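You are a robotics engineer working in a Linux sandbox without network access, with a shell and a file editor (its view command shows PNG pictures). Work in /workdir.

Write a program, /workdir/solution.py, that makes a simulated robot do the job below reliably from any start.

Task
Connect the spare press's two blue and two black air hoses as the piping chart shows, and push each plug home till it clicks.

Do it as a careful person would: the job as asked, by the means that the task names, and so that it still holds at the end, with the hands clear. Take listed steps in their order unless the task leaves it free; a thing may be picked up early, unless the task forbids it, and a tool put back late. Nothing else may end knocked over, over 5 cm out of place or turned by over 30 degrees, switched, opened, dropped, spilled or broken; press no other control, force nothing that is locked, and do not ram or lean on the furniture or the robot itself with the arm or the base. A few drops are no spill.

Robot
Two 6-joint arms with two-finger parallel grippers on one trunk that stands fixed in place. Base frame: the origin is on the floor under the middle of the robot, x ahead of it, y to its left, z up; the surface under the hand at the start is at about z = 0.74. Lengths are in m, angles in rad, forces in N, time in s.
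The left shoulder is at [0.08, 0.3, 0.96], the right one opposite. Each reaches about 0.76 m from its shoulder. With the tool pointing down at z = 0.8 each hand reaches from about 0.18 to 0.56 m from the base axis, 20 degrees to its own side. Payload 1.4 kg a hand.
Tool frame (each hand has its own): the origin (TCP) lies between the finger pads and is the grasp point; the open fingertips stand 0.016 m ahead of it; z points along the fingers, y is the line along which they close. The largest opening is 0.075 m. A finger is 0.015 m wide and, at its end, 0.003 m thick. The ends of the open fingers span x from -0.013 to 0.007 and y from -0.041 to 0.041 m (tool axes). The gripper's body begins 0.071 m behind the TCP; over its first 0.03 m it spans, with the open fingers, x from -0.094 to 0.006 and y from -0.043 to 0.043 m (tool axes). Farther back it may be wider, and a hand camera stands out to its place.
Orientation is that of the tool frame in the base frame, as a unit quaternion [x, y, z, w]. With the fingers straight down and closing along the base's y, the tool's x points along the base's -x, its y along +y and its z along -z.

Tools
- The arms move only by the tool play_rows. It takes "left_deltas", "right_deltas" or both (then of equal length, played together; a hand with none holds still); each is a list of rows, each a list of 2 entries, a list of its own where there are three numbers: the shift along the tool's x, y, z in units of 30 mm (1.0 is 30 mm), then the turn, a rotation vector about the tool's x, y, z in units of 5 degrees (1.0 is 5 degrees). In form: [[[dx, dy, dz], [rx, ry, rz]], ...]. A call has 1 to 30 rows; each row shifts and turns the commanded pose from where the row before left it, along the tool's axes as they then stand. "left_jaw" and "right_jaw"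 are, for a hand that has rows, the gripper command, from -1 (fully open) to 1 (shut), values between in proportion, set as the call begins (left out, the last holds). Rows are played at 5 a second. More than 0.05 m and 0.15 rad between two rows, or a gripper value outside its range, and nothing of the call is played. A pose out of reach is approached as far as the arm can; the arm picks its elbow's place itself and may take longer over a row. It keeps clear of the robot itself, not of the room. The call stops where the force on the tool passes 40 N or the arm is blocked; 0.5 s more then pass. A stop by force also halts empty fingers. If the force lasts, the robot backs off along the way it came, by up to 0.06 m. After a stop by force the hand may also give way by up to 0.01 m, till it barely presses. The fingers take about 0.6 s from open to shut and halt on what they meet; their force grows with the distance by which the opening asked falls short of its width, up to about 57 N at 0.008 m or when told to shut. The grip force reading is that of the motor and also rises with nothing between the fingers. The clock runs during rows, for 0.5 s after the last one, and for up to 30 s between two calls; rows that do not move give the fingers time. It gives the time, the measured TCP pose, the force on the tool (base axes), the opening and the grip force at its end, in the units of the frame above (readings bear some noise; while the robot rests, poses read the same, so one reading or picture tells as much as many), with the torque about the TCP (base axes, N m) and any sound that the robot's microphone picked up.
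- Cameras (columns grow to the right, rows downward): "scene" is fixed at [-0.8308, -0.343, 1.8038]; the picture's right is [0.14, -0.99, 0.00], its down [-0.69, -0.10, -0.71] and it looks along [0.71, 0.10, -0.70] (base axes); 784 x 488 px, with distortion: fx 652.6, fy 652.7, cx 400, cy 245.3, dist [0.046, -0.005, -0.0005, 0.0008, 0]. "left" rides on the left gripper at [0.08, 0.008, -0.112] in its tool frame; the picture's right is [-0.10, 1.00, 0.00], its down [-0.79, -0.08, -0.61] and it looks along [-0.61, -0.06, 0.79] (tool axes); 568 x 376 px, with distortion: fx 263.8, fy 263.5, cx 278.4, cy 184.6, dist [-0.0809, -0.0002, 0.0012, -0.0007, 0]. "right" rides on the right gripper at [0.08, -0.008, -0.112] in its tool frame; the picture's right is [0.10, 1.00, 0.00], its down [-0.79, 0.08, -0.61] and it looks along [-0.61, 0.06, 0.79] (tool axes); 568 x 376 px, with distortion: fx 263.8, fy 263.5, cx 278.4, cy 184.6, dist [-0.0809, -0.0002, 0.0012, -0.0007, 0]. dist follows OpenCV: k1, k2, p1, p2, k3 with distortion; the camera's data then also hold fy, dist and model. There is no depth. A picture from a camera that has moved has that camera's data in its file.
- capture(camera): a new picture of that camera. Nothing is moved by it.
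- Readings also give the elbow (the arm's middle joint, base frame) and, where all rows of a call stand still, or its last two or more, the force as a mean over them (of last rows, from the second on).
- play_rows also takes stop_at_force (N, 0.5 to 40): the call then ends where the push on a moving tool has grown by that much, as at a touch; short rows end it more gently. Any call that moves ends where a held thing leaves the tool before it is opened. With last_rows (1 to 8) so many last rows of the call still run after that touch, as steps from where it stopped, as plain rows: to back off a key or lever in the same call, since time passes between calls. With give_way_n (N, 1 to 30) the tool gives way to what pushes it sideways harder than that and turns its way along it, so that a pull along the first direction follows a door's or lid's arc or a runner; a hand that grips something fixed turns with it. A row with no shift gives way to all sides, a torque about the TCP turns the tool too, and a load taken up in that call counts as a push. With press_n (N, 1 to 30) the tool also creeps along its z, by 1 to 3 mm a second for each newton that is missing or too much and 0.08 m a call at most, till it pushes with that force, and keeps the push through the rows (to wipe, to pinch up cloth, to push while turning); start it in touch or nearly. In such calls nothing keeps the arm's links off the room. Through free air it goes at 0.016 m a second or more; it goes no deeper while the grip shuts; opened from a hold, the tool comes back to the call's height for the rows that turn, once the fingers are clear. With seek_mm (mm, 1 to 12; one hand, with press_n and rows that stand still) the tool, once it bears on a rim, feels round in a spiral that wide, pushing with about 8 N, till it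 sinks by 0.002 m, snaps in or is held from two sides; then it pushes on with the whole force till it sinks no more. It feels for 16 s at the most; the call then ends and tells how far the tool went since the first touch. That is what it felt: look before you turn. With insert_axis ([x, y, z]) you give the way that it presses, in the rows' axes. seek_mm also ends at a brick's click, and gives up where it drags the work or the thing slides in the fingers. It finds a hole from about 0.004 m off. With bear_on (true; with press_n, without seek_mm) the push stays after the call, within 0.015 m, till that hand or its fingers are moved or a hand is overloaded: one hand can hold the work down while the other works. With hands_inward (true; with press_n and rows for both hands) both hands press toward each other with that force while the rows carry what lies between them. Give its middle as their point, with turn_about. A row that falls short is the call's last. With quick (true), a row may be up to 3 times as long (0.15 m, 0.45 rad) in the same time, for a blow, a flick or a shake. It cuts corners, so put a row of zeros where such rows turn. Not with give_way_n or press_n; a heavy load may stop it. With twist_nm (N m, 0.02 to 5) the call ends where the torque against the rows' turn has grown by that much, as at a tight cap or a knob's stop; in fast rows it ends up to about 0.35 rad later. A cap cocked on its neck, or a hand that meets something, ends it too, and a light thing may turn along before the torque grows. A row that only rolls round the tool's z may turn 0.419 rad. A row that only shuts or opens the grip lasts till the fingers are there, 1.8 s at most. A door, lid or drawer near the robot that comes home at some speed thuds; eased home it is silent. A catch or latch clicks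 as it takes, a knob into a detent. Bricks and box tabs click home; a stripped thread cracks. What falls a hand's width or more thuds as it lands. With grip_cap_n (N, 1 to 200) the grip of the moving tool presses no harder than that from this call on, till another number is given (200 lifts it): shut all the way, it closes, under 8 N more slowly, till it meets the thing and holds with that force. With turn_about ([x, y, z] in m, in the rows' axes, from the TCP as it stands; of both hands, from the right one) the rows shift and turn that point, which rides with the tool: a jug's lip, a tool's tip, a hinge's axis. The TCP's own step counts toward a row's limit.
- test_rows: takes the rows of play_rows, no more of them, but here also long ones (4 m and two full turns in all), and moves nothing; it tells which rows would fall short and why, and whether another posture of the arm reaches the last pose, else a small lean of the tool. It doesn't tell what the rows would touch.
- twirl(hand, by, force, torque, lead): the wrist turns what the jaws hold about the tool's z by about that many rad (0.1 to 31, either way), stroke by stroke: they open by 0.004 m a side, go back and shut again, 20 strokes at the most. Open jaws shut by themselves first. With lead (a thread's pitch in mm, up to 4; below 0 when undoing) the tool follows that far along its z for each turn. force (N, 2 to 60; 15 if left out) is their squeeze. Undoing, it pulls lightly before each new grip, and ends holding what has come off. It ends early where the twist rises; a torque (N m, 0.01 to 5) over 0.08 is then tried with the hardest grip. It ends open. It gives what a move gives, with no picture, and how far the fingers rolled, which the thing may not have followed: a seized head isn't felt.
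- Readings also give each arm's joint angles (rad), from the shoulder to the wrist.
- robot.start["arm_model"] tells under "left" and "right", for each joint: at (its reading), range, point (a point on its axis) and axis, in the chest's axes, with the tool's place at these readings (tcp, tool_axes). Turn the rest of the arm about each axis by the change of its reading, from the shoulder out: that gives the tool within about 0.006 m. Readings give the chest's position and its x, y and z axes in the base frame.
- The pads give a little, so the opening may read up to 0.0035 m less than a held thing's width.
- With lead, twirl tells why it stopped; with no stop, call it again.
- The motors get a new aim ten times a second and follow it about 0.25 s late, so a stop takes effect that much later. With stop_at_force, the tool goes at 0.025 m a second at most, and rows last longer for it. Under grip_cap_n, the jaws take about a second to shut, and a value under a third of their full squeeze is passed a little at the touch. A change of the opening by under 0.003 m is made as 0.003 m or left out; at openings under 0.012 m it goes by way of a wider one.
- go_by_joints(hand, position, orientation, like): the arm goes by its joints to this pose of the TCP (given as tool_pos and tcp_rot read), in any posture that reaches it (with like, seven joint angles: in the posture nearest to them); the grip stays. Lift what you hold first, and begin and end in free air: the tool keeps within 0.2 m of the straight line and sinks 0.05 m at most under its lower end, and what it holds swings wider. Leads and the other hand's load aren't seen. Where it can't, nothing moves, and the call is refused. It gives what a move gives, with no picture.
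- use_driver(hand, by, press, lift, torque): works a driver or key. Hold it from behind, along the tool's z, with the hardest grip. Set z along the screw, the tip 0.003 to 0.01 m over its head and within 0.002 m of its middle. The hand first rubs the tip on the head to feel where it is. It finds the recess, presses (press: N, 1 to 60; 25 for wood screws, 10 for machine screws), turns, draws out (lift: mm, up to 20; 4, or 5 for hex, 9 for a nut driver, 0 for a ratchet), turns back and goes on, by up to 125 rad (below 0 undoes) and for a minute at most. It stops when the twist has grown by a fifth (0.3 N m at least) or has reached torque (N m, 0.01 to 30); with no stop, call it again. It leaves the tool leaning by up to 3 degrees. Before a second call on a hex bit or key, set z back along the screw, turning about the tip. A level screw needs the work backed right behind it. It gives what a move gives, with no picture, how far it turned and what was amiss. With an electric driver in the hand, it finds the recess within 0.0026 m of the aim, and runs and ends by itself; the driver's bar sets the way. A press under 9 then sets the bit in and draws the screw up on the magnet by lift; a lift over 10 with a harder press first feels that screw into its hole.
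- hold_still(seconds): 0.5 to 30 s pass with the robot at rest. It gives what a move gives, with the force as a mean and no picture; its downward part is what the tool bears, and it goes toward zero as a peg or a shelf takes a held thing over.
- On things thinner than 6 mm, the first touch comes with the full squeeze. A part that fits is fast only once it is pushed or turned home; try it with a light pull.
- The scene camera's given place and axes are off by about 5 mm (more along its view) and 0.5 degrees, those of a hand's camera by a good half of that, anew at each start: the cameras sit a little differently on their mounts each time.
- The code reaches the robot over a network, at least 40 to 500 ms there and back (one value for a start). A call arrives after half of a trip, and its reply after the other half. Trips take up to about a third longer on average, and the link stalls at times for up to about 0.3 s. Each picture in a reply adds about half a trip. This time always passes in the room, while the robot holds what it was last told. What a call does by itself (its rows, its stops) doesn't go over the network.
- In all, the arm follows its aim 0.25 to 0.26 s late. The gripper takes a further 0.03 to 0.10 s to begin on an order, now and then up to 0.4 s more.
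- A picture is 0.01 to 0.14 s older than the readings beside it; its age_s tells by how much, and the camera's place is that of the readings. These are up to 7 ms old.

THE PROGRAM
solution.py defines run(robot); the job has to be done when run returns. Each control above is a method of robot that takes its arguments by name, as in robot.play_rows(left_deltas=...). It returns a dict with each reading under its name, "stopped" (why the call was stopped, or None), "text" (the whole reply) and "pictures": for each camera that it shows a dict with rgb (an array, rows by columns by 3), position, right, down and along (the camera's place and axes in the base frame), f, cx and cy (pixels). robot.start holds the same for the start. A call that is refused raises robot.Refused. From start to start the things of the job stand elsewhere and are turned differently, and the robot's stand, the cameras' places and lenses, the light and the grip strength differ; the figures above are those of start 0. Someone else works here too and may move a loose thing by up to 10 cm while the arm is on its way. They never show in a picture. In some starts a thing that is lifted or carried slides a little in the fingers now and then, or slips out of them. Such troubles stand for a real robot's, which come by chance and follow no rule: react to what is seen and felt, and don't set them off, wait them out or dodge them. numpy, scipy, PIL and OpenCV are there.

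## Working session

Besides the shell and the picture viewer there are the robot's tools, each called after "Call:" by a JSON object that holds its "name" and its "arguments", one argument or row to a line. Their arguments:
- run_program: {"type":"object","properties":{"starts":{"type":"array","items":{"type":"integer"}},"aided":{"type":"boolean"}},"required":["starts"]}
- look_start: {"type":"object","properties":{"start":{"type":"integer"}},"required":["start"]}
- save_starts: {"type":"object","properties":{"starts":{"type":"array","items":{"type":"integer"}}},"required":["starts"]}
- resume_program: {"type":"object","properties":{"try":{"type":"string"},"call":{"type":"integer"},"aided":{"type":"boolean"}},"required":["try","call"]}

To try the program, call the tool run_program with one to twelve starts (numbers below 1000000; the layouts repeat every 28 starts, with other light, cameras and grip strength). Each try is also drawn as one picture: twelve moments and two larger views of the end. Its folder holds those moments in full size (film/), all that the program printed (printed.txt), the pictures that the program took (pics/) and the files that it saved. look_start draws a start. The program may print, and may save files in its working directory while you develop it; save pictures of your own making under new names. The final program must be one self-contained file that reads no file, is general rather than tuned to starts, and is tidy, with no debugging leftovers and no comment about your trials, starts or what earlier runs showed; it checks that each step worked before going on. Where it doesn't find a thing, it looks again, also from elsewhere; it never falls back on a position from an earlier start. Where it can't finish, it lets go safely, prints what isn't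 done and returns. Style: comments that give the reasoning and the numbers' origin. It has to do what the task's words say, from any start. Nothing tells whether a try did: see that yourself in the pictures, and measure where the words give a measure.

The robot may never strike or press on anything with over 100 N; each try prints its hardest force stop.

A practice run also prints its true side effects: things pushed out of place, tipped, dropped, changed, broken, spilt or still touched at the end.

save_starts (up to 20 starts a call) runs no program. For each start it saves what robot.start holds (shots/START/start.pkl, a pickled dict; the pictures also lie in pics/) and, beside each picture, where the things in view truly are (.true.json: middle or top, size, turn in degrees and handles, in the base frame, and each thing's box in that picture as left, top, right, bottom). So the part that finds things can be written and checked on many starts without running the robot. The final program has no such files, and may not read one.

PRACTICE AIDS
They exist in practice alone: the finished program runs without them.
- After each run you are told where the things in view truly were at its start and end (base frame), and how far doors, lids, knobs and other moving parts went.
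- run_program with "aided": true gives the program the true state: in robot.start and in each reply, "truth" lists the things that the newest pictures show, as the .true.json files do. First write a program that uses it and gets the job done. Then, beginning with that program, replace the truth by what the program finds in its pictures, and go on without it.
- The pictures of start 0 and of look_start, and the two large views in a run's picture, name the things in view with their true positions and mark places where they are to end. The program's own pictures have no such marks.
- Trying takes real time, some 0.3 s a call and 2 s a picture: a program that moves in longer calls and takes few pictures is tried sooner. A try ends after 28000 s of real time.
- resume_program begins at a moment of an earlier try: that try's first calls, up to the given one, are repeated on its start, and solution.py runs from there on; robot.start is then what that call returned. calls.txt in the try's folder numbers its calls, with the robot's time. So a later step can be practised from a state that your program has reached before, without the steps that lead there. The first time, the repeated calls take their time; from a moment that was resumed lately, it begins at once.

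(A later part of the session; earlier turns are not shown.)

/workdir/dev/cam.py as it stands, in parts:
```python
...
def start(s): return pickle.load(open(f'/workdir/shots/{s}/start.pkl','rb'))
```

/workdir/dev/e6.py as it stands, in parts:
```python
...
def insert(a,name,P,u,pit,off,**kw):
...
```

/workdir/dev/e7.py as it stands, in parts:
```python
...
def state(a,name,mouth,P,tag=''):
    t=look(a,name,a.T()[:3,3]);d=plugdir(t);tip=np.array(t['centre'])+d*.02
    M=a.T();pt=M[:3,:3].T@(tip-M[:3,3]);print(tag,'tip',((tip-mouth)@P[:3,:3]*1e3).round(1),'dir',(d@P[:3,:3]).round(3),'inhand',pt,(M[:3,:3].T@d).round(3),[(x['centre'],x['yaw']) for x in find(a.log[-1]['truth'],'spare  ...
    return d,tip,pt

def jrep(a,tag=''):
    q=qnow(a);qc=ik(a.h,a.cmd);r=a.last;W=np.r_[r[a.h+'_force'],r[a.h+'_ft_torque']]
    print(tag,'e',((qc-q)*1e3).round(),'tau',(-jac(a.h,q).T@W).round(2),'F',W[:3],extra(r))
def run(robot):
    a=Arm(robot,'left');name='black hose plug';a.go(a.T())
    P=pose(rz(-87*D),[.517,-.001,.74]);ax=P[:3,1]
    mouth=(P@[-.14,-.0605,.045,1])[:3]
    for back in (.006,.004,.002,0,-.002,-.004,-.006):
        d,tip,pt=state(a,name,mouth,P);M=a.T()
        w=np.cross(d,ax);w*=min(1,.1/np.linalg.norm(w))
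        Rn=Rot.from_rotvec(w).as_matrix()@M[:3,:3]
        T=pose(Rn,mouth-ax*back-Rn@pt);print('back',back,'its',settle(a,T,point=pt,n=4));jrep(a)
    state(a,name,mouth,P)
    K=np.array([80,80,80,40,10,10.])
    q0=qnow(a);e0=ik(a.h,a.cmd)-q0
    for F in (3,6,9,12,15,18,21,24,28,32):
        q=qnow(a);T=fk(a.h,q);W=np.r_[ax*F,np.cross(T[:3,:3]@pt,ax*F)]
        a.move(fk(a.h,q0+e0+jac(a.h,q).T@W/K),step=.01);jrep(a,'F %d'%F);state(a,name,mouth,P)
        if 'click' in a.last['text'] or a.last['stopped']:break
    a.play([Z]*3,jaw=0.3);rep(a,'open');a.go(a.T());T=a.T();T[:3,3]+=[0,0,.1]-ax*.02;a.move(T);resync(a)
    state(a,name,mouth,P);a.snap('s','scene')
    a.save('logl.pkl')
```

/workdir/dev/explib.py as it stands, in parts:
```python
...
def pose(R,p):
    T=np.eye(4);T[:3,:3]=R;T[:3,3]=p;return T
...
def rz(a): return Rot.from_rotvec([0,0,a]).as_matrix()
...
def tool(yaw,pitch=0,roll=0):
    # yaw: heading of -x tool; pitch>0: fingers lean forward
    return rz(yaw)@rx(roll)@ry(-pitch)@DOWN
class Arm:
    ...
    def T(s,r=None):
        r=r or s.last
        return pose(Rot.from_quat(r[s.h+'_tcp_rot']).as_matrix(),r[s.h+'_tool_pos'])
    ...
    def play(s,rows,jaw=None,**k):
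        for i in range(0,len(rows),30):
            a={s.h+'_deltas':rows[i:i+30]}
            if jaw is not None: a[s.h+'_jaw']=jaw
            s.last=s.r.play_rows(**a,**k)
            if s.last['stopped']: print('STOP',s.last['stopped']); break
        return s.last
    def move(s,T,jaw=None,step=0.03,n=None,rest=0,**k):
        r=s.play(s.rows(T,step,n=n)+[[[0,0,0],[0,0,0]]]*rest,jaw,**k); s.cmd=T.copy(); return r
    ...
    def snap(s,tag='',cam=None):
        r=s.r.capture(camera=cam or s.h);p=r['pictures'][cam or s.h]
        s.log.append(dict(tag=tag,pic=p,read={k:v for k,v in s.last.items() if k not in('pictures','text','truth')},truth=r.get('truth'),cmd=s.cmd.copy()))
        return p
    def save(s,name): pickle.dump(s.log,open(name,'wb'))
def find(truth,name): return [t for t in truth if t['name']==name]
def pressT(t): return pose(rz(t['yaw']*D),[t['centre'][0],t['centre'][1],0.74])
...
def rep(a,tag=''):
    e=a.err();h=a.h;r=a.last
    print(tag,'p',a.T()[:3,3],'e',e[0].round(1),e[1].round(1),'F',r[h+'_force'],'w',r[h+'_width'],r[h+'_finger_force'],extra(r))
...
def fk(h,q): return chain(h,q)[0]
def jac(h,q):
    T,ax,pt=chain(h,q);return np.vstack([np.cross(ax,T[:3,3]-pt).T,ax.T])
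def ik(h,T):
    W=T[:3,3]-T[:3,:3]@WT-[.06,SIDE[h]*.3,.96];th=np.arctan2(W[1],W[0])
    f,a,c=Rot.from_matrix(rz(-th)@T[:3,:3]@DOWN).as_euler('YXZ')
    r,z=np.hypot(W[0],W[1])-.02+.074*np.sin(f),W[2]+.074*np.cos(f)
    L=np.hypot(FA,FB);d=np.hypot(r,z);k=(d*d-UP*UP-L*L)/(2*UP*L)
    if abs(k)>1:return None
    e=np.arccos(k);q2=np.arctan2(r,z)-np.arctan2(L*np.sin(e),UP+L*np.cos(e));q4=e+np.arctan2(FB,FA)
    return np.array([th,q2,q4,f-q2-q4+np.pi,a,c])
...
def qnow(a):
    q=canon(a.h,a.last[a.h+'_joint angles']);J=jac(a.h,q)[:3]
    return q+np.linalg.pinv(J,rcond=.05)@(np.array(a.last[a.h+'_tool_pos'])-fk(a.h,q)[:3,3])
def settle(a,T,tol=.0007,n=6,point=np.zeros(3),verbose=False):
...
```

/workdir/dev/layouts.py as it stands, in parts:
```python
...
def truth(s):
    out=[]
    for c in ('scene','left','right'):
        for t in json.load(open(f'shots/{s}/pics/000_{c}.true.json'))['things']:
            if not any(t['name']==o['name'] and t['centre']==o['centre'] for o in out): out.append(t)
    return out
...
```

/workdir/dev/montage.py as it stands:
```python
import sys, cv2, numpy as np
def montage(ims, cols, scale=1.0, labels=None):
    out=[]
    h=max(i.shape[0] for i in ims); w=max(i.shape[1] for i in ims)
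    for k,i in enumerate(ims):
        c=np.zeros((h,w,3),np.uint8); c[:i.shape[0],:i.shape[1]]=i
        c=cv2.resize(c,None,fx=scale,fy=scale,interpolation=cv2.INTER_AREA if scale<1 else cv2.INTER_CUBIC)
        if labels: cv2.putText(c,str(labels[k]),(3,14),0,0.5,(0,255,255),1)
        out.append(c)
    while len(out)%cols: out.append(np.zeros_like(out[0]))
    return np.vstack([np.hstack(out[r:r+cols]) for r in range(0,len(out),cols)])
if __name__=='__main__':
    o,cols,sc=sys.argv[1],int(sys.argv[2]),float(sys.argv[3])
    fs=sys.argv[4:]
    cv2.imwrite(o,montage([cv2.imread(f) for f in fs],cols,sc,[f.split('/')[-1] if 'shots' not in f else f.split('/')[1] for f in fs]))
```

```bash
cd /workdir; cat runs/010_start2/calls.txt | tr '\n' ';' | cut -c1-3000; python3 - <<'E'
s=open('dev/e7.py').read()
s=s[:s.index('def run')]
open('dev/e9.py','w').write(s+'''
def run(robot):
    a=Arm(robot,'left');name='black hose plug'
    P=pose(rz(-87*D),[.517,-.001,.74]);ax=P[:3,1]
    mouth=(P@[-.14,-.0605,.045,1])[:3]
    d,tip,pt=state(a,name,mouth,P);q0=qnow(a)
    for k in range(5):
        a.play([Z]*6,insert_axis=list(a.T()[:3,:3].T@ax),press_n=(8,14,20,25,30)[k]);rep(a,'press');print(((qnow(a)-q0)*1e3).round(),a.last['left_ft_torque'])
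        state(a,name,mouth,P)
        if 'click' in a.last['text'] or a.last['stopped']:break
    a.play([Z]*3);rep(a,'rest');state(a,name,mouth,P)
    a.save('logl.pkl')
''')
E
cat dev/explib.py dev/e9.py > solution.py
```

```text
1 3.1 s play_rows;2 5.7 s play_rows;3 6.9 s play_rows;4 8.0 s play_rows;5 9.0 s play_rows;6 10.2 s play_rows;7 11.2 s play_rows;8 12.3 s play_rows;9 13.5 s play_rows;10 15.3 s play_rows;11 15.6 s capture;12 16.8 s play_rows;13 17.1 s capture;14 18.5 s play_rows;15 18.8 s capture;16 20.8 s play_rows;17 21.9 s go_by_joints;18 22.9 s play_rows;19 23.2 s capture;20 24.6 s play_rows;21 25.6 s play_rows;22 26.8 s play_rows;23 27.8 s play_rows;24 28.9 s play_rows;25 29.2 s capture;26 30.4 s play_rows;27 31.4 s play_rows;28 32.4 s play_rows;29 33.5 s play_rows;30 34.5 s play_rows;31 35.5 s play_rows;32 35.8 s capture;33 36.9 s play_rows;34 38.0 s play_rows;35 39.0 s play_rows;36 40.0 s play_rows;37 41.0 s play_rows;38 42.0 s play_rows;39 42.3 s capture;40 43.6 s play_rows;41 44.6 s play_rows;42 45.7 s play_rows;43 46.9 s play_rows;44 48.0 s play_rows;45 49.0 s go_by_joints;46 49.4 s capture;47 50.5 s play_rows;48 51.6 s play_rows;49 52.6 s play_rows;50 53.6 s play_rows;51 53.9 s capture;52 55.1 s play_rows;53 56.1 s play_rows;54 57.1 s play_rows;55 57.5 s capture;56 58.6 s play_rows;57 59.6 s play_rows;58 60.7 s play_rows;59 61.7 s play_rows;60 62.0 s capture;61 63.1 s play_rows;62 64.2 s play_rows;63 65.3 s play_rows;64 66.3 s play_rows;65 66.6 s capture;66 68.0 s play_rows;67 69.0 s play_rows;68 70.0 s play_rows;69 71.0 s play_rows;70 71.4 s capture;71 72.5 s play_rows;72 73.6 s play_rows;73 74.6 s play_rows;74 75.7 s play_rows;75 76.0 s capture;76 77.1 s play_rows;77 78.2 s play_rows;78 79.4 s play_rows;79 80.4 s play_rows;80 80.8 s capture;81 82.1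 s play_rows;82 82.4 s capture;83 83.8 s play_rows;84 84.1 s capture;85 85.5 s play_rows;86 85.8 s capture;87 87.2 s play_rows;88 87.5 s capture;89 88.9 s play_rows;90 89.2 s capture;91 90.6 s play_rows;92 90.9 s capture;93 92.3 s play_rows;94 92.7 s capture;95 94.0 s play_rows;96 94.4 s capture;97 95.7 s play_rows;98 96.1 s capture;99 98.0 s play_rows;100 98.3 s capture;101 100.5 s play_rows;102 101.5 s go_by_joints;103 103.2 s play_rows;104 104.2 s go_by_joints;105 104.5 s capture;106 105.0 s capture;
```

Call:
{"name": "resume_program", "arguments": {
  "try": "010_start2",
  "call": 74,
  "aided": true
}}

```text
start 2: the program ran to its end; ended at 91 s after 13 calls; force stops 0; side effects: air hose black1 b is still touched; air hose black1 is still touched; picture: runs/012_start2/film.png
truly, at the start (base frame, m): blue air hose middle [0.35, -0.299, 0.748]; blue hose plug middle [0.239, -0.319, 0.747], turned -90.0 degrees; blue hose plug middle [0.24, -0.276, 0.747], turned -92.0 degrees; blue air hose middle [0.419, -0.265, 0.746]; blue hose plug middle [0.34, -0.195, 0.747], turned -136.0 degrees; blue hose plug middle [0.314, -0.23, 0.747], turned -114.0 degrees; black air hose middle [0.276, 0.312, 0.744]; black hose plug middle [0.388, 0.296, 0.747], turned 69.0 degrees; black hose plug middle [0.375, 0.258, 0.747], turned 61.0 degrees; black air hose middle [0.393, 0.362, 0.744]; black hose plug middle [0.506, 0.377, 0.747], turned 85.0 degrees; black hose plug middle [0.503, 0.337, 0.747], turned 77.0 degrees; spare press middle [0.517, -0.001, 0.787], turned -87.0 degrees; piping chart middle [0.72, -0.017, 0.873], turned -91.0 degrees
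truly, at the end (base frame, m): blue air hose middle [0.35, -0.299, 0.748]; blue hose plug middle [0.239, -0.319, 0.747], turned -90.0 degrees; blue hose plug middle [0.24, -0.276, 0.747], turned -92.0 degrees; blue air hose middle [0.419, -0.265, 0.746]; blue hose plug middle [0.34, -0.195, 0.747], turned -136.0 degrees; blue hose plug middle [0.314, -0.23, 0.747], turned -114.0 degrees; black air hose middle [0.476, 0.152, 0.874]; black hose plug middle [0.44, 0.155, 0.758], turned 137.0 degrees; black hose plug middle [0.513, 0.136, 0.816], turned 106.0 degrees; black air hose middle [0.393, 0.362, 0.744]; black hose plug middle [0.506, 0.377, 0.747], turned 85.0 degrees; black hose plug middle [0.503, 0.337, 0.747], turned 77.0 degrees; spare press middle [0.518, -0.001, 0.787], turned -87.0 degrees; piping chart middle [0.72, -0.017, 0.873], turned -91.0 degrees
 tip [-0.7  1.7  0.3] dir [-0.017  1.     0.017] inhand [-0.0273 -0.0025  0.0138] [-0.995  0.003  0.095] [([0.517, -0.001, 0.787], -87.0)]
press p [0.4236 0.1374 0.7973] e [1.4 0.6 1.3] [ 0.2  2.3 -0.2] F [-10.7, 2.4, 3.1] w 0.0123 53.4 []
[  7.  35. -64.  67. -12. -10.] [0.03, -0.14, 0.02]
 tip [-1.   1.7  0.7] dir [-0.035  0.999 -0.017] inhand [-0.0263 -0.0026  0.0135] [-0.996  0.024  0.091] [([0.517, -0.001, 0.787], -87.0)]
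press p [0.4275 0.138  0.8003] e [5.3 1.2 4.3] [ 0.5  7.  -0.7] F [-14.3, 3.0, 3.4] w 0.0123 52.8 []
[  21.  116. -211.  209.  -40.  -33.] [0.03, -0.15, 0.05]
 tip [-1.6  3.6  0.9] dir [-0.069  0.992 -0.105] inhand [-0.0253 -0.0023  0.0141] [-0.993  0.066  0.098] [([0.517, -0.001, 0.787], -87.0)]
press p [0.4311 0.1381 0.8042] e [8.9 1.3 8.2] [ 0.8 13.6 -1.2] F [-21.0, 2.4, 3.3] w 0.0123 53.4 []
[  37.  243. -434.  416.  -75.  -59.] [0.03, -0.09, -0.01]
 tip [-2.2  4.1  0.5] dir [-0.102  0.969 -0.225] inhand [-0.0243 -0.0017  0.0158] [-0.989  0.105  0.109] [([0.517, -0.001, 0.787], -87.0)]
press p [0.4354 0.138  0.8086] e [13.2  1.2 12.6] [ 1.5 21.7 -1.4] F [-29.3, 1.9, -0.9] w 0.0123 53.3 []
[  50.  446. -793.  709. -106.  -86.] [0.0, 0.11, 0.03]
 tip [-3.   4.2  0.8] dir [-0.146  0.922 -0.358] inhand [-0.0232 -0.001   0.0173] [-0.982  0.146  0.115] [([0.517, -0.001, 0.787], -87.0)]
press p [0.5102 0.1418 0.8276] e [88.   5.  31.6] [-1.3  8.1 -0.2] F [-2.2, -0.8, 6.7] w 0.0123 52.6 ["left hand out of reach, approached as far as the arm can: row 4 (row 4: the arm can't take that pose from this posture; short by 0.0 m and 0.0 rad)"]
[   99.   627. -1306.   801.   -73.  -101.] [-0.12, 0.24, 0.06]
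 tip [-1.1 80.2 22.2] dir [-0.202  0.876 -0.438] inhand [-0.0196 -0.0021  0.0198] [-0.89   0.192  0.412] [([0.518, -0.001, 0.787], -87.0)]
rest p [0.5135 0.1412 0.8293] e [91.3  4.4 33.3] [-1.4  7.2 -0.1] F [-1.4, -0.8, 7.4] w 0.0123 52.4 []
 tip [-1.1 81.2 22.2] dir [-0.202  0.876 -0.438] inhand [-0.017  -0.0013  0.0218] [-0.884  0.192  0.426] [([0.518, -0.001, 0.787], -87.0)]
```

```bash
cd /workdir; python3 - <<'E'
s=open('dev/e7.py').read()
s=s[:s.index('def run')]
open('dev/e10.py','w').write(s+'''
def run(robot):
    a=Arm(robot,'left');name='black hose plug'
    P=pose(rz(-87*D),[.517,-.001,.74]);ax=P[:3,1]
    mouth=(P@[-.14,-.0605,.045,1])[:3]
    d,tip,pt=state(a,name,mouth,P);q0=qnow(a);a.cmd=fk(a.h,q0+np.array([2,5,11,-28,1,1])*1e-3)
    K=np.array([80,80,80,10,10,10.]);T0=a.T()
    for F in (2,4,6,8,10,12,14,16,18,20,22,24,26,28,30):
        q=qnow(a);T=fk(a.h,q);W=np.r_[ax*F,np.cross(T[:3,:3]@pt,ax*F)]
        G=T0.copy();G[:3,3]+=ax*(ax@(T[:3,3]+T[:3,:3]@pt-T0[:3,3]-T0[:3,:3]@pt))
        a.move(fk(a.h,ik(a.h,G)+jac(a.h,q).T@W/K),step=.01);jrep(a,'F %d'%F);state(a,name,mouth,P)
        if 'click' in a.last['text'] or a.last['stopped']:break
    a.save('logl.pkl')
''')
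E
sed -i "s/,\[(x\['centre'\],x\['yaw'\]) for x in find(a.log\[-1\]\['truth'\],'spare press')\])/,[x['centre'][:2] for x in find(a.log[-1]['truth'],'spare press')])/" dev/e10.py
cat dev/explib.py dev/e10.py > solution.py
```

```text
(no output)
```

Call:
{"name": "resume_program", "arguments": {
  "try": "010_start2",
  "call": 74,
  "aided": true
}}

```text
start 2: the program ran to its end; ended at 94 s after 21 calls; force stops 0; side effects: air hose black1 b is still touched; picture: runs/013_start2/film.png
truly, at the start (base frame, m): blue air hose middle [0.35, -0.299, 0.748]; blue hose plug middle [0.239, -0.319, 0.747], turned -90.0 degrees; blue hose plug middle [0.24, -0.276, 0.747], turned -92.0 degrees; blue air hose middle [0.419, -0.265, 0.746]; blue hose plug middle [0.34, -0.195, 0.747], turned -136.0 degrees; blue hose plug middle [0.314, -0.23, 0.747], turned -114.0 degrees; black air hose middle [0.276, 0.312, 0.744]; black hose plug middle [0.388, 0.296, 0.747], turned 69.0 degrees; black hose plug middle [0.375, 0.258, 0.747], turned 61.0 degrees; black air hose middle [0.393, 0.362, 0.744]; black hose plug middle [0.506, 0.377, 0.747], turned 85.0 degrees; black hose plug middle [0.503, 0.337, 0.747], turned 77.0 degrees; spare press middle [0.517, -0.001, 0.787], turned -87.0 degrees; piping chart middle [0.72, -0.017, 0.873], turned -91.0 degrees
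truly, at the end (base frame, m): blue air hose middle [0.35, -0.299, 0.748]; blue hose plug middle [0.239, -0.319, 0.747], turned -90.0 degrees; blue hose plug middle [0.24, -0.276, 0.747], turned -92.0 degrees; blue air hose middle [0.419, -0.265, 0.746]; blue hose plug middle [0.34, -0.195, 0.747], turned -136.0 degrees; blue hose plug middle [0.314, -0.23, 0.747], turned -114.0 degrees; black air hose middle [0.314, 0.138, 0.758]; black hose plug middle [0.373, 0.249, 0.747], turned 134.0 degrees; black hose plug middle [0.441, 0.136, 0.786], turned 94.0 degrees; black air hose middle [0.393, 0.362, 0.744]; black hose plug middle [0.506, 0.377, 0.747], turned 85.0 degrees; black hose plug middle [0.503, 0.337, 0.747], turned 77.0 degrees; spare press middle [0.518, -0.001, 0.787], turned -87.0 degrees; piping chart middle [0.72, -0.017, 0.873], turned -91.0 degrees
1.46 -1.03  0.13  0.04] F [-4.6  1.2  0.6] []
 tip [-0.7  1.7  1.3] dir [-0.017  1.     0.017] inhand [-0.0266 -0.0028  0.013 ] [-0.995  0.001  0.095] [[0.517, -0.001]]
F 4 e [  8.  -6. -20. -84.  28.  -1.] tau [ 0.69 -1.41 -2.86 -1.93  0.36  0.02] F [-7.5  1.3 -0.2] []
 tip [-0.6  2.7  1.3] dir [-0.017  1.     0.017] inhand [-0.0262 -0.0028  0.013 ] [-0.995  0.001  0.103] [[0.517, -0.001]]
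F 6 e [  14.   -5.  -36. -123.   41.   -2.] tau [ 0.89 -1.32 -2.44 -1.64  0.5   0.  ] F [-6.3  0.3 -0.4] []
 tip [-0.6  3.7  1.3] dir [-0.017  1.     0.017] inhand [-0.0258 -0.0029  0.0131] [-0.994 -0.001  0.107] [[0.517, -0.001]]
F 8 e [  18.   -6.  -50. -162.   57.   -3.] tau [ 1.31 -2.87 -5.12 -3.28  0.61  0.09] F [-12.8   2.   -1.5] []
 tip [-0.6  3.7  1.3] dir [-0.017  1.     0.017] inhand [-0.0246 -0.0031  0.0127] [-0.994 -0.003  0.109] [[0.517, -0.001]]
F 10 e [  24.   -7.  -63. -204.   71.   -4.] tau [ 1.51 -3.69 -7.18 -4.58  0.69  0.2 ] F [-18.7   4.1  -1.6] []
 tip [-0.5  4.7  1.3] dir [-0.017  1.     0.017] inhand [-0.0244 -0.0028  0.0131] [-0.994 -0.005  0.113] [[0.517, -0.001]]
F 12 e [  28.  -12.  -70. -247.   87.   -2.] tau [ 2.15 -3.6  -7.47 -4.9   1.01  0.14] F [-20.5   3.1  -0.8] []
 tip [-0.5  5.7  0.7] dir [-0.017  0.999  0.035] inhand [-0.0232 -0.0026  0.0135] [-0.995 -0.003  0.1  ] [[0.517, -0.001]]
F 14 e [  34.  -12.  -83. -293.  100.   -4.] tau [ 2.58 -4.03 -8.43 -5.52  1.15  0.15] F [-23.5   3.2  -0.9] []
 tip [-0.4  6.7  1.3] dir [-0.017  1.     0.017] inhand [-0.0231 -0.003   0.0132] [-0.993 -0.005  0.115] [[0.517, -0.001]]
F 16 e [  39.  -15.  -94. -336.  115.   -4.] tau [ 2.79 -5.01 -9.71 -6.26  1.29  0.15] F [-26.1   3.7  -2. ] []
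 tip [-0.4  6.7  1.3] dir [-0.017  1.     0.017] inhand [-0.0222 -0.0028  0.0127] [-0.993 -0.005  0.117] [[0.517, -0.001]]
F 18 e [  43.  -21.  -98. -385.  130.   -4.] tau [  3.68  -4.72 -10.09  -6.75   1.58   0.15] F [-28.9   2.6  -0.5] []
 tip [-0.3  7.7  1.3] dir [-0.017  1.     0.017] inhand [-0.0218 -0.0028  0.0131] [-0.993 -0.005  0.117] [[0.518, -0.001]]
STOP stopped in row 2 (left hand): the arm was blocked; the commanded pose is now the measured one
F 20 e [  49.  -21. -115. -431.  148.    6.] tau [ 0.15  0.13 -0.05 -0.11  0.03  0.03] F [-0.5 -0.1  0.5] ['heard: snap', 'stops so far: 1', 'stopped in row 2 (left hand): the arm was blocked; the commanded pose is now the measured one']
 tip [-1.1 11.8  1.3] dir [-0.017  1.     0.017] inhand [-0.0271 -0.0027  0.0133] [-0.994  0.003  0.111] [[0.518, -0.001]]
```

```bash
cd /workdir; cat > dev/t13.py <<'E'
import sys,pickle; sys.path.insert(0,'dev')
from explib import *
for f in ('runs/010_start2/logl.pkl','runs/013_start2/logl.pkl'):
    L=pickle.load(open(f,'rb'))
    for l in L[-7:]:
        r=l['read'];M=pose(Rot.from_quat(r['left_tcp_rot']).as_matrix(),r['left_tool_pos']);C=l['cmd']
        print(f[5:8],np.linalg.norm(M[:3,3]-C[:3,3]).round(4),np.linalg.norm(Rot.from_matrix(M[:3,:3].T@C[:3,:3]).as_rotvec()).round(3),r['stopped'],r.get('heard'))
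for F,q,qc,W in pickle.load(open('runs/011_start2/k.pkl','rb'))[3:10]:
    M=fk('left',q);C=fk('left',qc);print(F,np.linalg.norm(M[:3,3]-C[:3,3]).round(4),np.linalg.norm(Rot.from_matrix(M[:3,:3].T@C[:3,:3]).as_rotvec()).round(3))
E
python3 dev/t13.py; python3 - <<'E'
import sys,pickle; sys.path.insert(0,'dev')
from montage import montage
import cv2
L=pickle.load(open('runs/013_start2/logl.pkl','rb'))
ims=[cv2.cvtColor(l['pic']['rgb'],cv2.COLOR_RGB2BGR)[135:235,235:335] for l in L if l['tag']=='l']
cv2.imwrite('/tmp/m.png',montage([ims[i] for i in (0,3,6,9,10)],5,3.8,[0,3,6,9,10]))
E
```

```text
010 0.0791 0.287 None None
010 0.0916 0.331 None None
010 0.1034 0.372 None None
010 0.1175 0.428 None None
010 0.1363 0.501 stopped in row 2 (left hand): the arm was blocked; the commanded pose is now the measured one None
010 0.0024 0.014 None None
010 0.0024 0.014 None None
013 0.0632 0.228 None None
013 0.0796 0.285 None None
013 0.095 0.342 None None
013 0.1123 0.404 None None
013 0.1292 0.463 None None
013 0.1452 0.525 None None
013 0.1642 0.593 stopped in row 2 (left hand): the arm was blocked; the commanded pose is now the measured one snap
[  0.   0. -20.] 0.0941 0.306
[  0.   0. -25.] 0.1131 0.373
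[  6.   0. -25.] 0.0742 0.23
[ -6.   0. -25.] 0.1569 0.534
[  0.   6. -25.] 0.1355 0.457
[  0.  -6. -25.] 0.1008 0.344
[  0.   0. -25.] 0.1197 0.396
```

View /tmp/m.png

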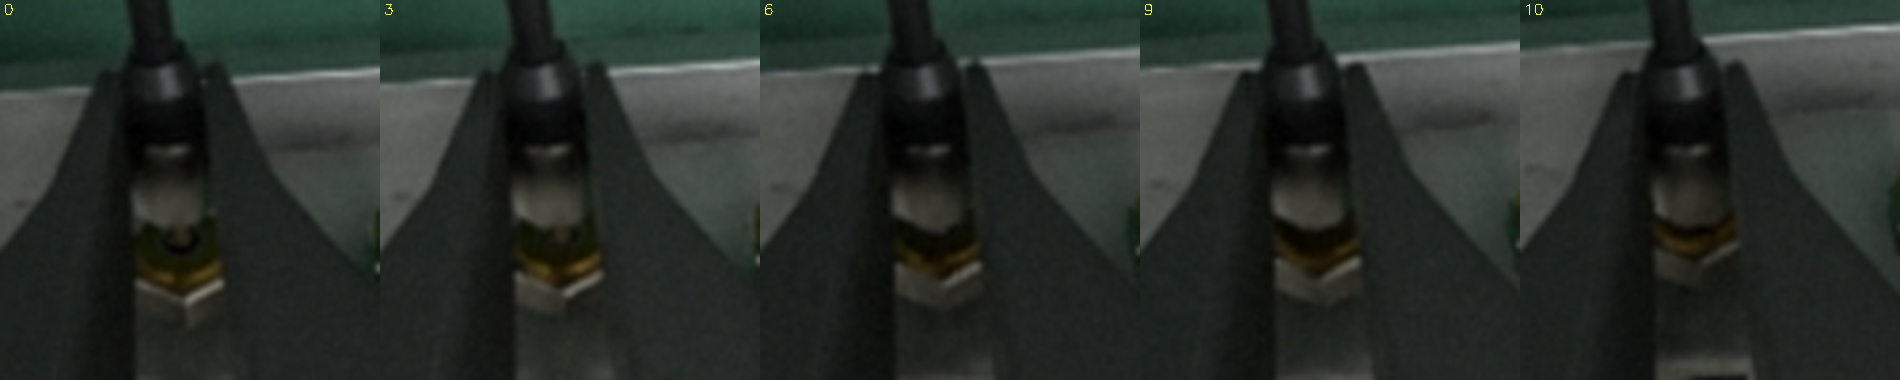

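```bash
cd /workdir; cat dev/t9.py | head -80; cat dev/t10.py; cat dev/layouts.py; cat dev/cam.py
```

```text
from explib import *
from layouts import truth
def line(a,b,n=6): return np.linspace(a,b,n)
def pts(w):
    f=[]
    for s in(-1,1):
        near=np.array([(.0065,.003,.016),(.0065,.0083,-.015),(.0065,.025,-.053),(.0065,.027,-.07)])
        far=np.array([(-.006,.003,.016),(-.034,.0083,-.015),(-.074,.025,-.053),(-.094,.027,-.07)])
        for E in(near,far):
            for a,b in zip(E[:-1],E[1:]):
                for k in (1,0): f.append(line(a,b)*[1,s*k,1]+[0,s*w/2,0])
    f.append(np.array(np.meshgrid(np.linspace(-.094,.006,9),np.linspace(-.043,.043,9),[-.071])).reshape(3,-1).T)
    f=np.vstack(f);X=np.c_[f,np.zeros(len(f))]
    return np.vstack([X,[[.084,0,-.117,.022]],np.c_[line([-.02,0,-.12],[.08,0,-.12]),np.full(6,.007)],np.c_[line([-.044,0,-.1],[-.044,0,-.24]),np.full(6,.033)]])
def dbox(X,lo,hi):
    lo,hi=np.array(lo),np.array(hi);d=np.abs(X-(lo+hi)/2)-(hi-lo)/2;return np.linalg.norm(np.maximum(d,0),axis=-1)+np.minimum(d.max(-1),0)
def dseg(X,a,b):
    t=np.clip((X-a)@(b-a)/((b-a)@(b-a)),0,1);return np.linalg.norm(X-a-t[:,None]*(b-a),axis=1)
PB=[((-.07,-.047,0),(.07,-.007,.064)),((-.022,-.022,0),(.022,-.008,.094)),((-.21,-.065,0),(.21,.065,.008)),((.123,-.047,0),(.195,.048,.064)),((-.195,-.047,0),(-.123,.048,.064)),((.104,-.008,0),(.125,.05,.086)),((-.125,-.008,0),(-.104,.05,.086))]
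LO=np.array([-2.58,-1.536,.035,-1.536,-1.536,-2.06]);HI=np.array([2.58,2.06,3.054,1.536,1.536,2.06])
X=pts(.02)
def clear(h,T,P):
    q=ik(h,T)
    if q is None or (q<LO+.04).any() or (q>HI-.04).any() or q[2]<.55: return None
    W=X[:,:3]@T[:3,:3].T+T[:3,3];_,_,pt=chain(h,q)
    a=min((dbox(W,(-.08,-.43,.8),(.16,.43,.855))-X[:,3]).min(),(dseg(W,pt[0]-[0,0,.1],pt[1])-.045-X[:,3]).min(),(dseg(W,pt[1],pt[2])-.033-X[:,3]).min())
    V=(W-P[:3,3])@P[:3,:3];b=min((dbox(V,*bx)-X[:,3]).min() for bx in PB)
    return a,b
if __name__=='__main__':
  for s in range(28):
    P=pressT(find(truth(s),'spare press')[0]);yaw=np.arctan2(P[1,1],P[0,1]);o='%2d'%s
    for u in (-.18,-.14,-.051,-.017,.017,.051,.14,.18):
        best=(-1,'x',0,0,0)
        for h in SIDE:
          for pit in (-10,-5,0,10,20):
            for roll in (0,15,-15,30,-30,45,-45):
                R=tool(yaw,pit*D,roll*D)
                # point on the plug axis at the finger's far edge, in tool axes
                edge=np.array([-.0135,0,.0095]) if pit<=0 else np.array([-.011,0,.0115]) if pit==10 else np.array([-.008,0,.014])
                gap=.008 if pit<=0 else .006
                c=[]
                for back in (gap,gap+.013):
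                    T=pose(R,(P@[u,-.0605-back,.0437,1])[:3]-R@edge);c.append(clear(h,T,P))
                if None in c: continue
                m=min(c[1][0]-.004,c[0][1],.012)-abs(roll)*1e-5
                if m>best[0]:best=(m,h[0],pit,roll,c[1][0])
        o+=' | %s %3d %3d %3d'%(best[1],best[2],best[3],best[0]*1e3)
    print(o)
from t9 import *
def worst(P,h):
    yaw=np.arctan2(P[1,1],P[0,1]);w=[]
    for u in (-.14,-.051,-.017,.017,.051,.14):
        best=-1
        for pit in (0,10):
            for roll in (0,15,-15):
                R=tool(yaw,pit*D,roll*D)
                edge=np.array([-.0135,0,.0095]) if pit<=0 else np.array([-.011,0,.0115])
                gap=.008 if pit<=0 else .006
                c=clear(h,pose(R,(P@[u,-.0605-gap-.013,.0437,1])[:3]-R@edge),P)
                if c: best=max(best,c[0]-.004)
        w.append(best)
    return min(w)*1e3
for s in range(28):
    t=truth(s);P=pressT(find(t,'spare press')[0])
    if abs(P[1,3])<.2: continue
    c=find(t,'piping chart')[0];C=np.linalg.inv(P)@pressT(c);e=[(C@[x,-.0965,0,1])[:2] for x in(-.21,.21)]
    h='left' if P[1,3]>0 else 'right';k=np.linalg.inv(P)@[.16,.43*SIDE[h],.74,1]
    print(s,h,'chart edge',(np.array(e)*1e3).round().astype(int).tolist(),'corner',(k[:2]*1e3).round(),'shift v:',[int(worst(P@pose(np.eye(3),[0,v,0]),h)) for v in (0,.01,.02,.03,.04)],'u:',[int(worst(P@pose(np.eye(3),[u,0,0]),h)) for u in (-.04,.04)])
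import json,numpy as np,cv2,sys
sys.path.insert(0,'dev')
from montage import montage
def truth(s):
    out=[]
    for c in ('scene','left','right'):
        for t in json.load(open(f'shots/{s}/pics/000_{c}.true.json'))['things']:
            if not any(t['name']==o['name'] and t['centre']==o['centre'] for o in out): out.append(t)
    return out
if __name__=='__main__':
    ims=[]
    S=200
    for s in range(28):
        im=np.full((300,380,3),255,np.uint8)
        P=lambda p:(int(190-p[1]*S),int(200-p[0]*S))
        for y in (.3,-.3):
            cv2.circle(im,P((.06,y)),4,(0,0,255),-1); cv2.circle(im,P((.06,y)),int(.5*S),(200,200,255),1)
        cv2.rectangle(im,P((-.12,.41)),P((.13,-.41)),(150,150,150),1)
        for t in truth(s):
            c=np.array(t['centre'][:2]); col=(255,100,0) if 'blue' in t['name'] else (0,0,0)
            if 'corners' in t:
                cv2.polylines(im,[np.array([P(p) for p in t['corners']])],True,col,1)
            elif 'plug' in t['name']:
                cv2.circle(im,P(c),2,(0,160,0),-1)
            else:
                a=np.radians(t['yaw']);u=np.array([np.cos(a),np.sin(a)]);v=np.array([-u[1],u[0]])
                cv2.polylines(im,[np.array([P(c+u*i*t['size'][0]/2+v*j*t['size'][1]/2) for i,j in((1,1),(1,-1),(-1,-1),(-1,1))])],True,(0,120,200),1)
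        cv2.putText(im,str(s),(5,20),0,.6,(0,0,0),2)
        ims.append(im)
    cv2.imwrite('dev/m.png',montage(ims,5))
import numpy as np, cv2, pickle
def project(p, X):
    X=np.asarray(X,float)
    R=np.array([p['right'],p['down'],p['along']])
    c=(X-np.array(p['position']))@R.T
    x,y=c[...,0]/c[...,2],c[...,1]/c[...,2]
    k1,k2,p1,p2,k3=p['dist']; r2=x*x+y*y
    d=1+k1*r2+k2*r2*r2+k3*r2**3
    return np.stack([p['f']*(x*d+2*p1*x*y+p2*(r2+2*x*x))+p['cx'],p['fy']*(y*d+p1*(r2+2*y*y)+2*p2*x*y)+p['cy']],-1)
def ray(p,uv):
    K=np.array([[p['f'],0,p['cx']],[0,p['fy'],p['cy']],[0,0,1]])
    n=cv2.undistortPoints(np.array(uv,float).reshape(-1,1,2),K,np.array(p['dist'],float)).reshape(-1,2)
    R=np.array([p['right'],p['down'],p['along']])
    d=np.c_[n,np.ones(len(n))]@R
    return d/np.linalg.norm(d,axis=1,keepdims=True)
def tri(obs):
    A=np.zeros((3,3));b=np.zeros(3)
    for p,uv in obs:
        d=ray(p,uv)[0];M=np.eye(3)-np.outer(d,d);A+=M;b+=M@np.array(p['position'])
    return np.linalg.solve(A,b)
def start(s): return pickle.load(open(f'/workdir/shots/{s}/start.pkl','rb'))
```

```bash
cd /workdir; time python3 dev/t10.py | head -60
```

```text
0 right chart edge [[-122, 155], [294, 97]] corner [ 129. -118.] shift v: [12, 22, 29, 29, 30] u: [12, 12]
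1 left chart edge [[-191, 166], [222, 86]] corner [-79. -92.] shift v: [-1, 4, 10, 18, 27] u: [-8, -8]
3 right chart edge [[-164, 127], [255, 97]] corner [117. -95.] shift v: [-3, 2, 11, 20, 29] u: [-6, -3]
5 right chart edge [[-179, 200], [227, 91]] corner [ 139. -101.] shift v: [0, 8, 17, 26, 29] u: [4, 8]
9 left chart edge [[-170, 112], [246, 171]] corner [-24. -81.] shift v: [-13, -7, -1, 6, 15] u: [-16, -15]
11 left chart edge [[-149, 95], [262, 183]] corner [-20. -91.] shift v: [-8, 0, 7, 16, 25] u: [-10, -9]
12 right chart edge [[-213, 107], [207, 100]] corner [ 123. -106.] shift v: [0, 10, 20, 29, 29] u: [3, 9]
13 left chart edge [[-173, 143], [245, 179]] corner [-44. -77.] shift v: [-18, -12, -5, 2, 11] u: [-18, -13]
14 right chart edge [[-201, 154], [216, 110]] corner [ 67. -94.] shift v: [-7, -1, 8, 18, 28] u: [3, -7]
16 right chart edge [[-271, 130], [149, 115]] corner [ 91. -77.] shift v: [-2, 3, 10, 16, 22] u: [-17, -19]
17 left chart edge [[-184, 102], [232, 161]] corner [ -34. -111.] shift v: [5, 15, 25, 29, 29] u: [5, 6]
18 right chart edge [[-266, 108], [151, 159]] corner [ 82. -87.] shift v: [-4, 2, 9, 16, 24] u: [-12, -12]
20 right chart edge [[-173, 203], [233, 94]] corner [ 60. -94.] shift v: [-7, 0, 9, 19, 27] u: [-5, -8]
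21 left chart edge [[-165, 98], [246, 185]] corner [-14. -90.] shift v: [-11, -4, 5, 15, 24] u: [-12, -12]
22 right chart edge [[-206, 145], [211, 94]] corner [  83. -100.] shift v: [4, 11, 19, 25, 29] u: [-4, -2]
25 right chart edge [[-193, 175], [221, 102]] corner [ 87. -85.] shift v: [-5, 2, 10, 18, 25] u: [-12, -12]
26 left chart edge [[-191, 140], [225, 81]] corner [ -48. -104.] shift v: [3, 10, 19, 28, 29] u: [0, 12]
27 right chart edge [[-211, 81], [205, 140]] corner [134. -88.] shift v: [-9, -2, 3, 12, 22] u: [0, 1]
real	0m2.581s
user	0m2.662s
sys	0m0.075s
```

```bash
cd /workdir; tail -4 runs/013_start2/calls.txt; python3 - <<'E'
s=open('dev/e10.py').read()
s=s[:s.index('def run')]
open('dev/e11.py','w').write(s+'''
def run(robot):
    a=Arm(robot,'left');name='black hose plug'
    P=pose(rz(-87*D),[.517,-.001,.74]);ax=P[:3,1]
    mouth=(P@[-.14,-.0605,.045,1])[:3]
    d,tip,pt=state(a,name,mouth,P);q0=qnow(a);a.go(a.T())
    K=np.array([80,80,80,10,10,10.]);T0=a.T()
    def cmd(F):
        q=qnow(a);T=fk(a.h,q);W=np.r_[ax*F,np.cross(T[:3,:3]@pt,ax*F)]
        G=T0.copy();G[:3,3]+=ax*(ax@(T[:3,3]+T[:3,:3]@pt-T0[:3,3]-T0[:3,:3]@pt))
        return fk(a.h,ik(a.h,G)+jac(a.h,q).T@W/K)
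    def go(F,**k):
        a.move(cmd(F),**k);jrep(a,'F %.1f'%F);M=a.T();print('  err',np.linalg.norm(M[:3,3]-a.cmd[:3,3]).round(4))
        if a.last['stopped']: a.go(a.T());return True
    for F in (8,14,17,18,18.5,19,19.5,20,21,22,23,24):
        if go(F,step=.02):break
    state(a,name,mouth,P)
    for F in (8,14,17):go(F,step=.02)
    go(21.5,n=1);state(a,name,mouth,P)
    a.go(a.T())
    for F in (8,14,17):go(F,step=.02)
    go(25,n=1,quick=True);state(a,name,mouth,P)
    a.save('logl.pkl')
''')
E
cat dev/explib.py dev/e11.py > solution.py
```

```text
92 90.8 s play_rows
93 91.2 s capture
94 93.1 s play_rows
95 93.4 s capture
```

Call:
{"name": "resume_program", "arguments": {
  "try": "013_start2",
  "call": 94,
  "aided": true
}}

```text
start 2: the program ran to its end; ended at 125 s after 28 calls; force stops 0; side effects: air hose black1 b is still touched; picture: runs/014_start2/film.png
truly, at the start (base frame, m): blue air hose middle [0.35, -0.299, 0.748]; blue hose plug middle [0.239, -0.319, 0.747], turned -90.0 degrees; blue hose plug middle [0.24, -0.276, 0.747], turned -92.0 degrees; blue air hose middle [0.419, -0.265, 0.746]; blue hose plug middle [0.34, -0.195, 0.747], turned -136.0 degrees; blue hose plug middle [0.314, -0.23, 0.747], turned -114.0 degrees; black air hose middle [0.276, 0.312, 0.744]; black hose plug middle [0.388, 0.296, 0.747], turned 69.0 degrees; black hose plug middle [0.375, 0.258, 0.747], turned 61.0 degrees; black air hose middle [0.393, 0.362, 0.744]; black hose plug middle [0.506, 0.377, 0.747], turned 85.0 degrees; black hose plug middle [0.503, 0.337, 0.747], turned 77.0 degrees; spare press middle [0.517, -0.001, 0.787], turned -87.0 degrees; piping chart middle [0.72, -0.017, 0.873], turned -91.0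 degrees
truly, at the end (base frame, m): blue air hose middle [0.35, -0.299, 0.748]; blue hose plug middle [0.239, -0.319, 0.747], turned -90.0 degrees; blue hose plug middle [0.24, -0.276, 0.747], turned -92.0 degrees; blue air hose middle [0.419, -0.265, 0.746]; blue hose plug middle [0.34, -0.195, 0.747], turned -136.0 degrees; blue hose plug middle [0.314, -0.23, 0.747], turned -114.0 degrees; black air hose middle [0.314, 0.138, 0.758]; black hose plug middle [0.373, 0.249, 0.747], turned 134.0 degrees; black hose plug middle [0.441, 0.136, 0.786], turned 94.0 degrees; black air hose middle [0.393, 0.362, 0.744]; black hose plug middle [0.506, 0.377, 0.747], turned 85.0 degrees; black hose plug middle [0.503, 0.337, 0.747], turned 77.0 degrees; spare press middle [0.518, -0.001, 0.787], turned -87.0 degrees; piping chart middle [0.72, -0.017, 0.873], turned -91.0 degrees
54.    1.] tau [  4.26  -5.66 -11.01  -7.18   1.76   0.18] F [-30.7   1.9  -2.1] ['stops so far: 1']
  err 0.1708
F 22.0 e [  52.  -24. -121. -475.  162.    1.] tau [  4.26  -5.64 -11.46  -7.59   1.75   0.26] F [-32.3   2.7  -1.4] ['stops so far: 1']
  err 0.1792
STOP stopped in row 1 (left hand): the arm was blocked; the commanded pose is now the measured one
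F 23.0 e [  58.  -24. -132. -514.  176.    6.] tau [-0.22 -0.01 -0.35 -0.35 -0.08  0.11] F [-0.8  1.1  0.6] ['stops so far: 2', 'stopped in row 1 (left hand): the arm was blocked; the commanded pose is now the measured one']
  err 0.1932
 tip [-1.1 11.8  1.3] dir [-0.017  1.     0.017] inhand [-0.0279 -0.0017  0.0134] [-0.995  0.013  0.103] [[0.518, -0.001]]
F 8.0 e [  16.  -19.  -26. -182.   61.    7.] tau [ 0.95 -1.31 -1.8  -1.08  0.46  0.03] F [-4.2 -0.6 -1.3] ['stops so far: 2']
  err 0.0615
F 14.0 e [  31.  -24.  -63. -310.  105.    5.] tau [ 3.01 -3.87 -7.18 -4.7   1.31  0.1 ] F [-19.6   0.5  -1.6] ['stops so far: 2']
  err 0.1116
F 17.0 e [  39.  -23.  -86. -372.  128.    2.] tau [ 3.   -4.48 -8.64 -5.67  1.24  0.17] F [-23.6   2.2  -1.6] ['stops so far: 2']
  err 0.1373
STOP stopped in row 1 (left hand): the arm was blocked; the commanded pose is now the measured one
F 21.5 e [  53.  -27. -113. -486.  165.    8.] tau [ 0.34 -0.4  -0.85 -0.55  0.08  0.12] F [-2.4  0.4 -0.1] ['stops so far: 3', 'stopped in row 1 (left hand): the arm was blocked; the commanded pose is now the measured one']
  err 0.1791
 tip [-1.1 11.8  1.3] dir [-0.017  1.     0.017] inhand [-0.0277 -0.0024  0.0134] [-0.995  0.011  0.103] [[0.518, -0.001]]
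F 8.0 e [  16.  -20.  -24. -185.   61.    7.] tau [ 0.79 -1.43 -2.63 -1.79  0.42  0.12] F [-6.6  0.9 -0.4] ['stops so far: 3']
  err 0.0614
F 14.0 e [  31.  -23.  -63. -311.  106.    5.] tau [ 2.27 -2.8  -5.35 -3.62  1.03  0.11] F [-14.6   0.4  -0.7] ['stops so far: 3']
  err 0.1115
F 17.0 e [  39.  -23.  -85. -374.  128.    2.] tau [ 3.1  -4.54 -8.66 -5.68  1.32  0.14] F [-23.6   1.9  -1.7] ['stops so far: 3']
  err 0.1372
STOP stopped in row 1 (left hand): the arm was blocked; the commanded pose is now the measured one
F 25.0 e [  59.  -35. -125. -566.  192.    9.] tau [ 0.34  0.45  0.1  -0.09  0.06  0.07] F [-0.9 -0.3  1.2] ['stops so far: 4', 'stopped in row 1 (left hand): the arm was blocked; the commanded pose is now the measured one']
  err 0.2071
 tip [-1.1 11.8  1. ] dir [-0.017  1.    -0.   ] inhand [-0.0278 -0.0021  0.0137] [-0.993  0.013  0.12 ] [[0.518, -0.001]]
```

```bash
cd /workdir; cut -c1-260 runs/014_start2/printed.txt | head -32
```

```text
 tip [-1.1 11.8  1.3] dir [-0.017  1.     0.017] inhand [-0.0266 -0.0029  0.0134] [-0.994  0.003  0.111] [[0.518, -0.001]]
F 8.0 e [  17.  -15.  -33. -175.   60.    2.] tau [ 1.39 -1.55 -3.06 -2.13  0.63  0.06] F [-8.4  0.  -0.1] ['stops so far: 1']
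  err 0.0618
F 14.0 e [  31.  -19.  -70. -303.  104.   -1.] tau [ 2.34 -3.49 -6.4  -4.22  1.    0.08] F [-16.9   1.   -1.4] ['stops so far: 1']
  err 0.1114
F 17.0 e [  39.  -20.  -93. -365.  126.    0.] tau [ 3.49 -4.31 -8.51 -5.67  1.41  0.16] F [-23.7   1.   -1.1] ['stops so far: 1']
  err 0.1375
F 18.0 e [  42.  -19. -102. -384.  133.   -0.] tau [ 3.42 -4.45 -8.91 -5.89  1.43  0.12] F [-25.    1.6  -1.2] ['stops so far: 1']
  err 0.1463
F 18.5 e [  45.  -20. -103. -398.  135.   -1.] tau [ 3.2  -4.68 -9.92 -6.67  1.32  0.23] F [-27.9   3.5  -0.5] ['stops so far: 1']
  err 0.1505
F 19.0 e [  45.  -21. -106. -408.  141.    1.] tau [  3.92  -4.99 -10.14  -6.71   1.54   0.21] F [-28.7   2.   -1.2] ['stops so far: 1']
  err 0.1546
F 19.5 e [  47.  -21. -108. -420.  143.    1.] tau [  3.74  -5.13 -10.16  -6.64   1.51   0.19] F [-28.4   2.3  -1.7] ['stops so far: 1']
  err 0.1588
F 20.0 e [  48.  -22. -111. -431.  147.    1.] tau [  3.82  -5.1  -10.04  -6.54   1.53   0.19] F [-28.1   2.   -1.8] ['stops so far: 1']
  err 0.1629
F 21.0 e [  50.  -24. -115. -453.  154.    1.] tau [  4.26  -5.66 -11.01  -7.18   1.76   0.18] F [-30.7   1.9  -2.1] ['stops so far: 1']
  err 0.1708
F 22.0 e [  52.  -24. -121. -475.  162.    1.] tau [  4.26  -5.64 -11.46  -7.59   1.75   0.26] F [-32.3   2.7  -1.4] ['stops so far: 1']
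  err 0.1792
STOP stopped in row 1 (left hand): the arm was blocked; the commanded pose is now the measured one
F 23.0 e [  58.  -24. -132. -514.  176.    6.] tau [-0.22 -0.01 -0.35 -0.35 -0.08  0.11] F [-0.8  1.1  0.6] ['stops so far: 2', 'stopped in row 1 (left hand): the arm was blocked; the commanded pose is now the measured one']
  err 0.1932
 tip [-1.1 11.8  1.3] dir [-0.017  1.     0.017] inhand [-0.0279 -0.0017  0.0134] [-0.995  0.013  0.103] [[0.518, -0.001]]
F 8.0 e [  16.  -19.  -26. -182.   61.    7.] tau [ 0.95 -1.31 -1.8  -1.08  0.46  0.03] F [-4.2 -0.6 -1.3] ['stops so far: 2']
  err 0.0615
F 14.0 e [  31.  -24.  -63. -310.  105.    5.] tau [ 3.01 -3.87 -7.18 -4.7   1.31  0.1 ] F [-19.6   0.5  -1.6] ['stops so far: 2']
  err 0.1116
F 17.0 e [  39.  -23.  -86. -372.  128.    2.] tau [ 3.   -4.48 -8.64 -5.67  1.24  0.17] F [-23.6   2.2  -1.6] ['stops so far: 2']
  err 0.1373
STOP stopped in row 1 (left hand): the arm was blocked; the commanded pose is now the measured one
```

```bash
cd /workdir; python3 - <<'E'
s=open('dev/e10.py').read()
s=s[:s.index('def run')]
open('dev/e12.py','w').write(s+'''
def run(robot):
    a=Arm(robot,'left');tr=robot.start['truth'];t=find(tr,'spare press')[0];P=pressT(t);ax=P[:3,1];yaw=np.arctan2(ax[1],ax[0])
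    K=np.array([80,80,80,10,10,10.]);pt=np.array([-.006,0,.016])
    for u in (-.2,.2):
        R=tool(yaw,30*D)
        def at(v,z): return pose(R,(P@[u,v,z,1])[:3]-R@pt)
        a.go(at(-.085,.12));a.move(at(-.085,.03),jaw=1);settle(a,at(-.08,.012),.002,3);a.snap('l')
        a.play([Z]*2,press_n=3,insert_axis=list(R.T@[0,0,-1.]));a.go(a.T());z=a.T()[2,3]+(R@pt)[2]-.74+.002;print('z',z)
        for v in (-.074,-.068,-.062):settle(a,at(v,z),.002,2)
        T0=a.T();s0=None
        for F in [4,8,12,15,17]+list(np.arange(18,34,1.)):
            q=qnow(a);T=fk(a.h,q);W=np.r_[ax*F,np.cross(T[:3,:3]@pt,ax*F)]
            s=ax@(T[:3,3]+T[:3,:3]@pt-T0[:3,3]-T0[:3,:3]@pt);G=T0.copy();G[:3,3]+=ax*s
            a.move(fk(a.h,ik(a.h,G)+jac(a.h,q).T@W/K),step=.015);r=a.last
            a.snap('s','scene');p=find(a.log[-1]['truth'],'spare press')
            print(F,'s %.1f'%(s*1e3),r['left_force'],np.linalg.norm(a.T()[:3,3]-a.cmd[:3,3]).round(3),[(x['centre'],x['yaw']) for x in p],r['stopped'])
            if r['stopped'] or s>.035:break
        if not a.last['stopped']:a.move(a.T())
        a.go(a.T());T=a.T();T[:3,3]+=[0,0,.14]-ax*.005;a.move(T)
''')
E
cat dev/explib.py dev/e12.py > solution.py; python3 -c "
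import sys;sys.path.insert(0,'dev')
from layouts import truth
for t in truth(13): print({k:v for k,v in t.items() if k not in('box','corners')})"
```

```text
{'name': 'blue air hose', 'centre': [0.359, 0.106, 0.744], 'top_z': 0.746}
{'name': 'blue hose plug', 'centre': [0.292, 0.014, 0.747], 'size': [0.014, 0.014, 0.04], 'yaw': -49.0, 'tilt': 91, 'foot_top_z': [0.737, 0.757]}
{'name': 'blue hose plug', 'centre': [0.263, 0.046, 0.747], 'size': [0.014, 0.014, 0.04], 'yaw': -57.0, 'tilt': 95, 'foot_top_z': [0.736, 0.758]}
{'name': 'blue air hose', 'centre': [0.449, 0.292, 0.748], 'top_z': 0.757}
{'name': 'blue hose plug', 'centre': [0.435, 0.18, 0.747], 'size': [0.014, 0.014, 0.04], 'yaw': -20.0, 'tilt': 91, 'foot_top_z': [0.737, 0.757]}
{'name': 'blue hose plug', 'centre': [0.394, 0.194, 0.748], 'size': [0.014, 0.014, 0.04], 'yaw': -31.0, 'tilt': 96, 'foot_top_z': [0.736, 0.759]}
{'name': 'black air hose', 'centre': [-0.085, 0.635, 0.744], 'top_z': 0.746}
{'name': 'black hose plug', 'centre': [-0.021, 0.729, 0.747], 'size': [0.014, 0.014, 0.04], 'yaw': 133.0, 'tilt': 91, 'foot_top_z': [0.737, 0.757]}
{'name': 'black hose plug', 'centre': [0.008, 0.699, 0.747], 'size': [0.014, 0.014, 0.04], 'yaw': 125.0, 'tilt': 95, 'foot_top_z': [0.736, 0.758]}
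{'name': 'black air hose', 'centre': [-0.031, 0.554, 0.744], 'top_z': 0.746}
{'name': 'black hose plug', 'centre': [0.042, 0.641, 0.747], 'size': [0.014, 0.014, 0.04], 'yaw': 126.0, 'tilt': 91, 'foot_top_z': [0.737, 0.757]}
{'name': 'black hose plug', 'centre': [0.068, 0.608, 0.747], 'size': [0.014, 0.014, 0.04], 'yaw': 118.0, 'tilt': 95, 'foot_top_z': [0.736, 0.758]}
{'name': 'spare press', 'centre': [0.247, 0.447, 0.787], 'size': [0.42, 0.13, 0.094], 'yaw': -49.0, 'tilt': 0, 'foot_top_z': [0.74, 0.834]}
{'name': 'piping chart', 'centre': [0.459, 0.595, 0.873], 'size': [0.42, 0.193, 0.265], 'yaw': -44.0, 'tilt': 0, 'foot_top_z': [0.74, 1.005]}
```

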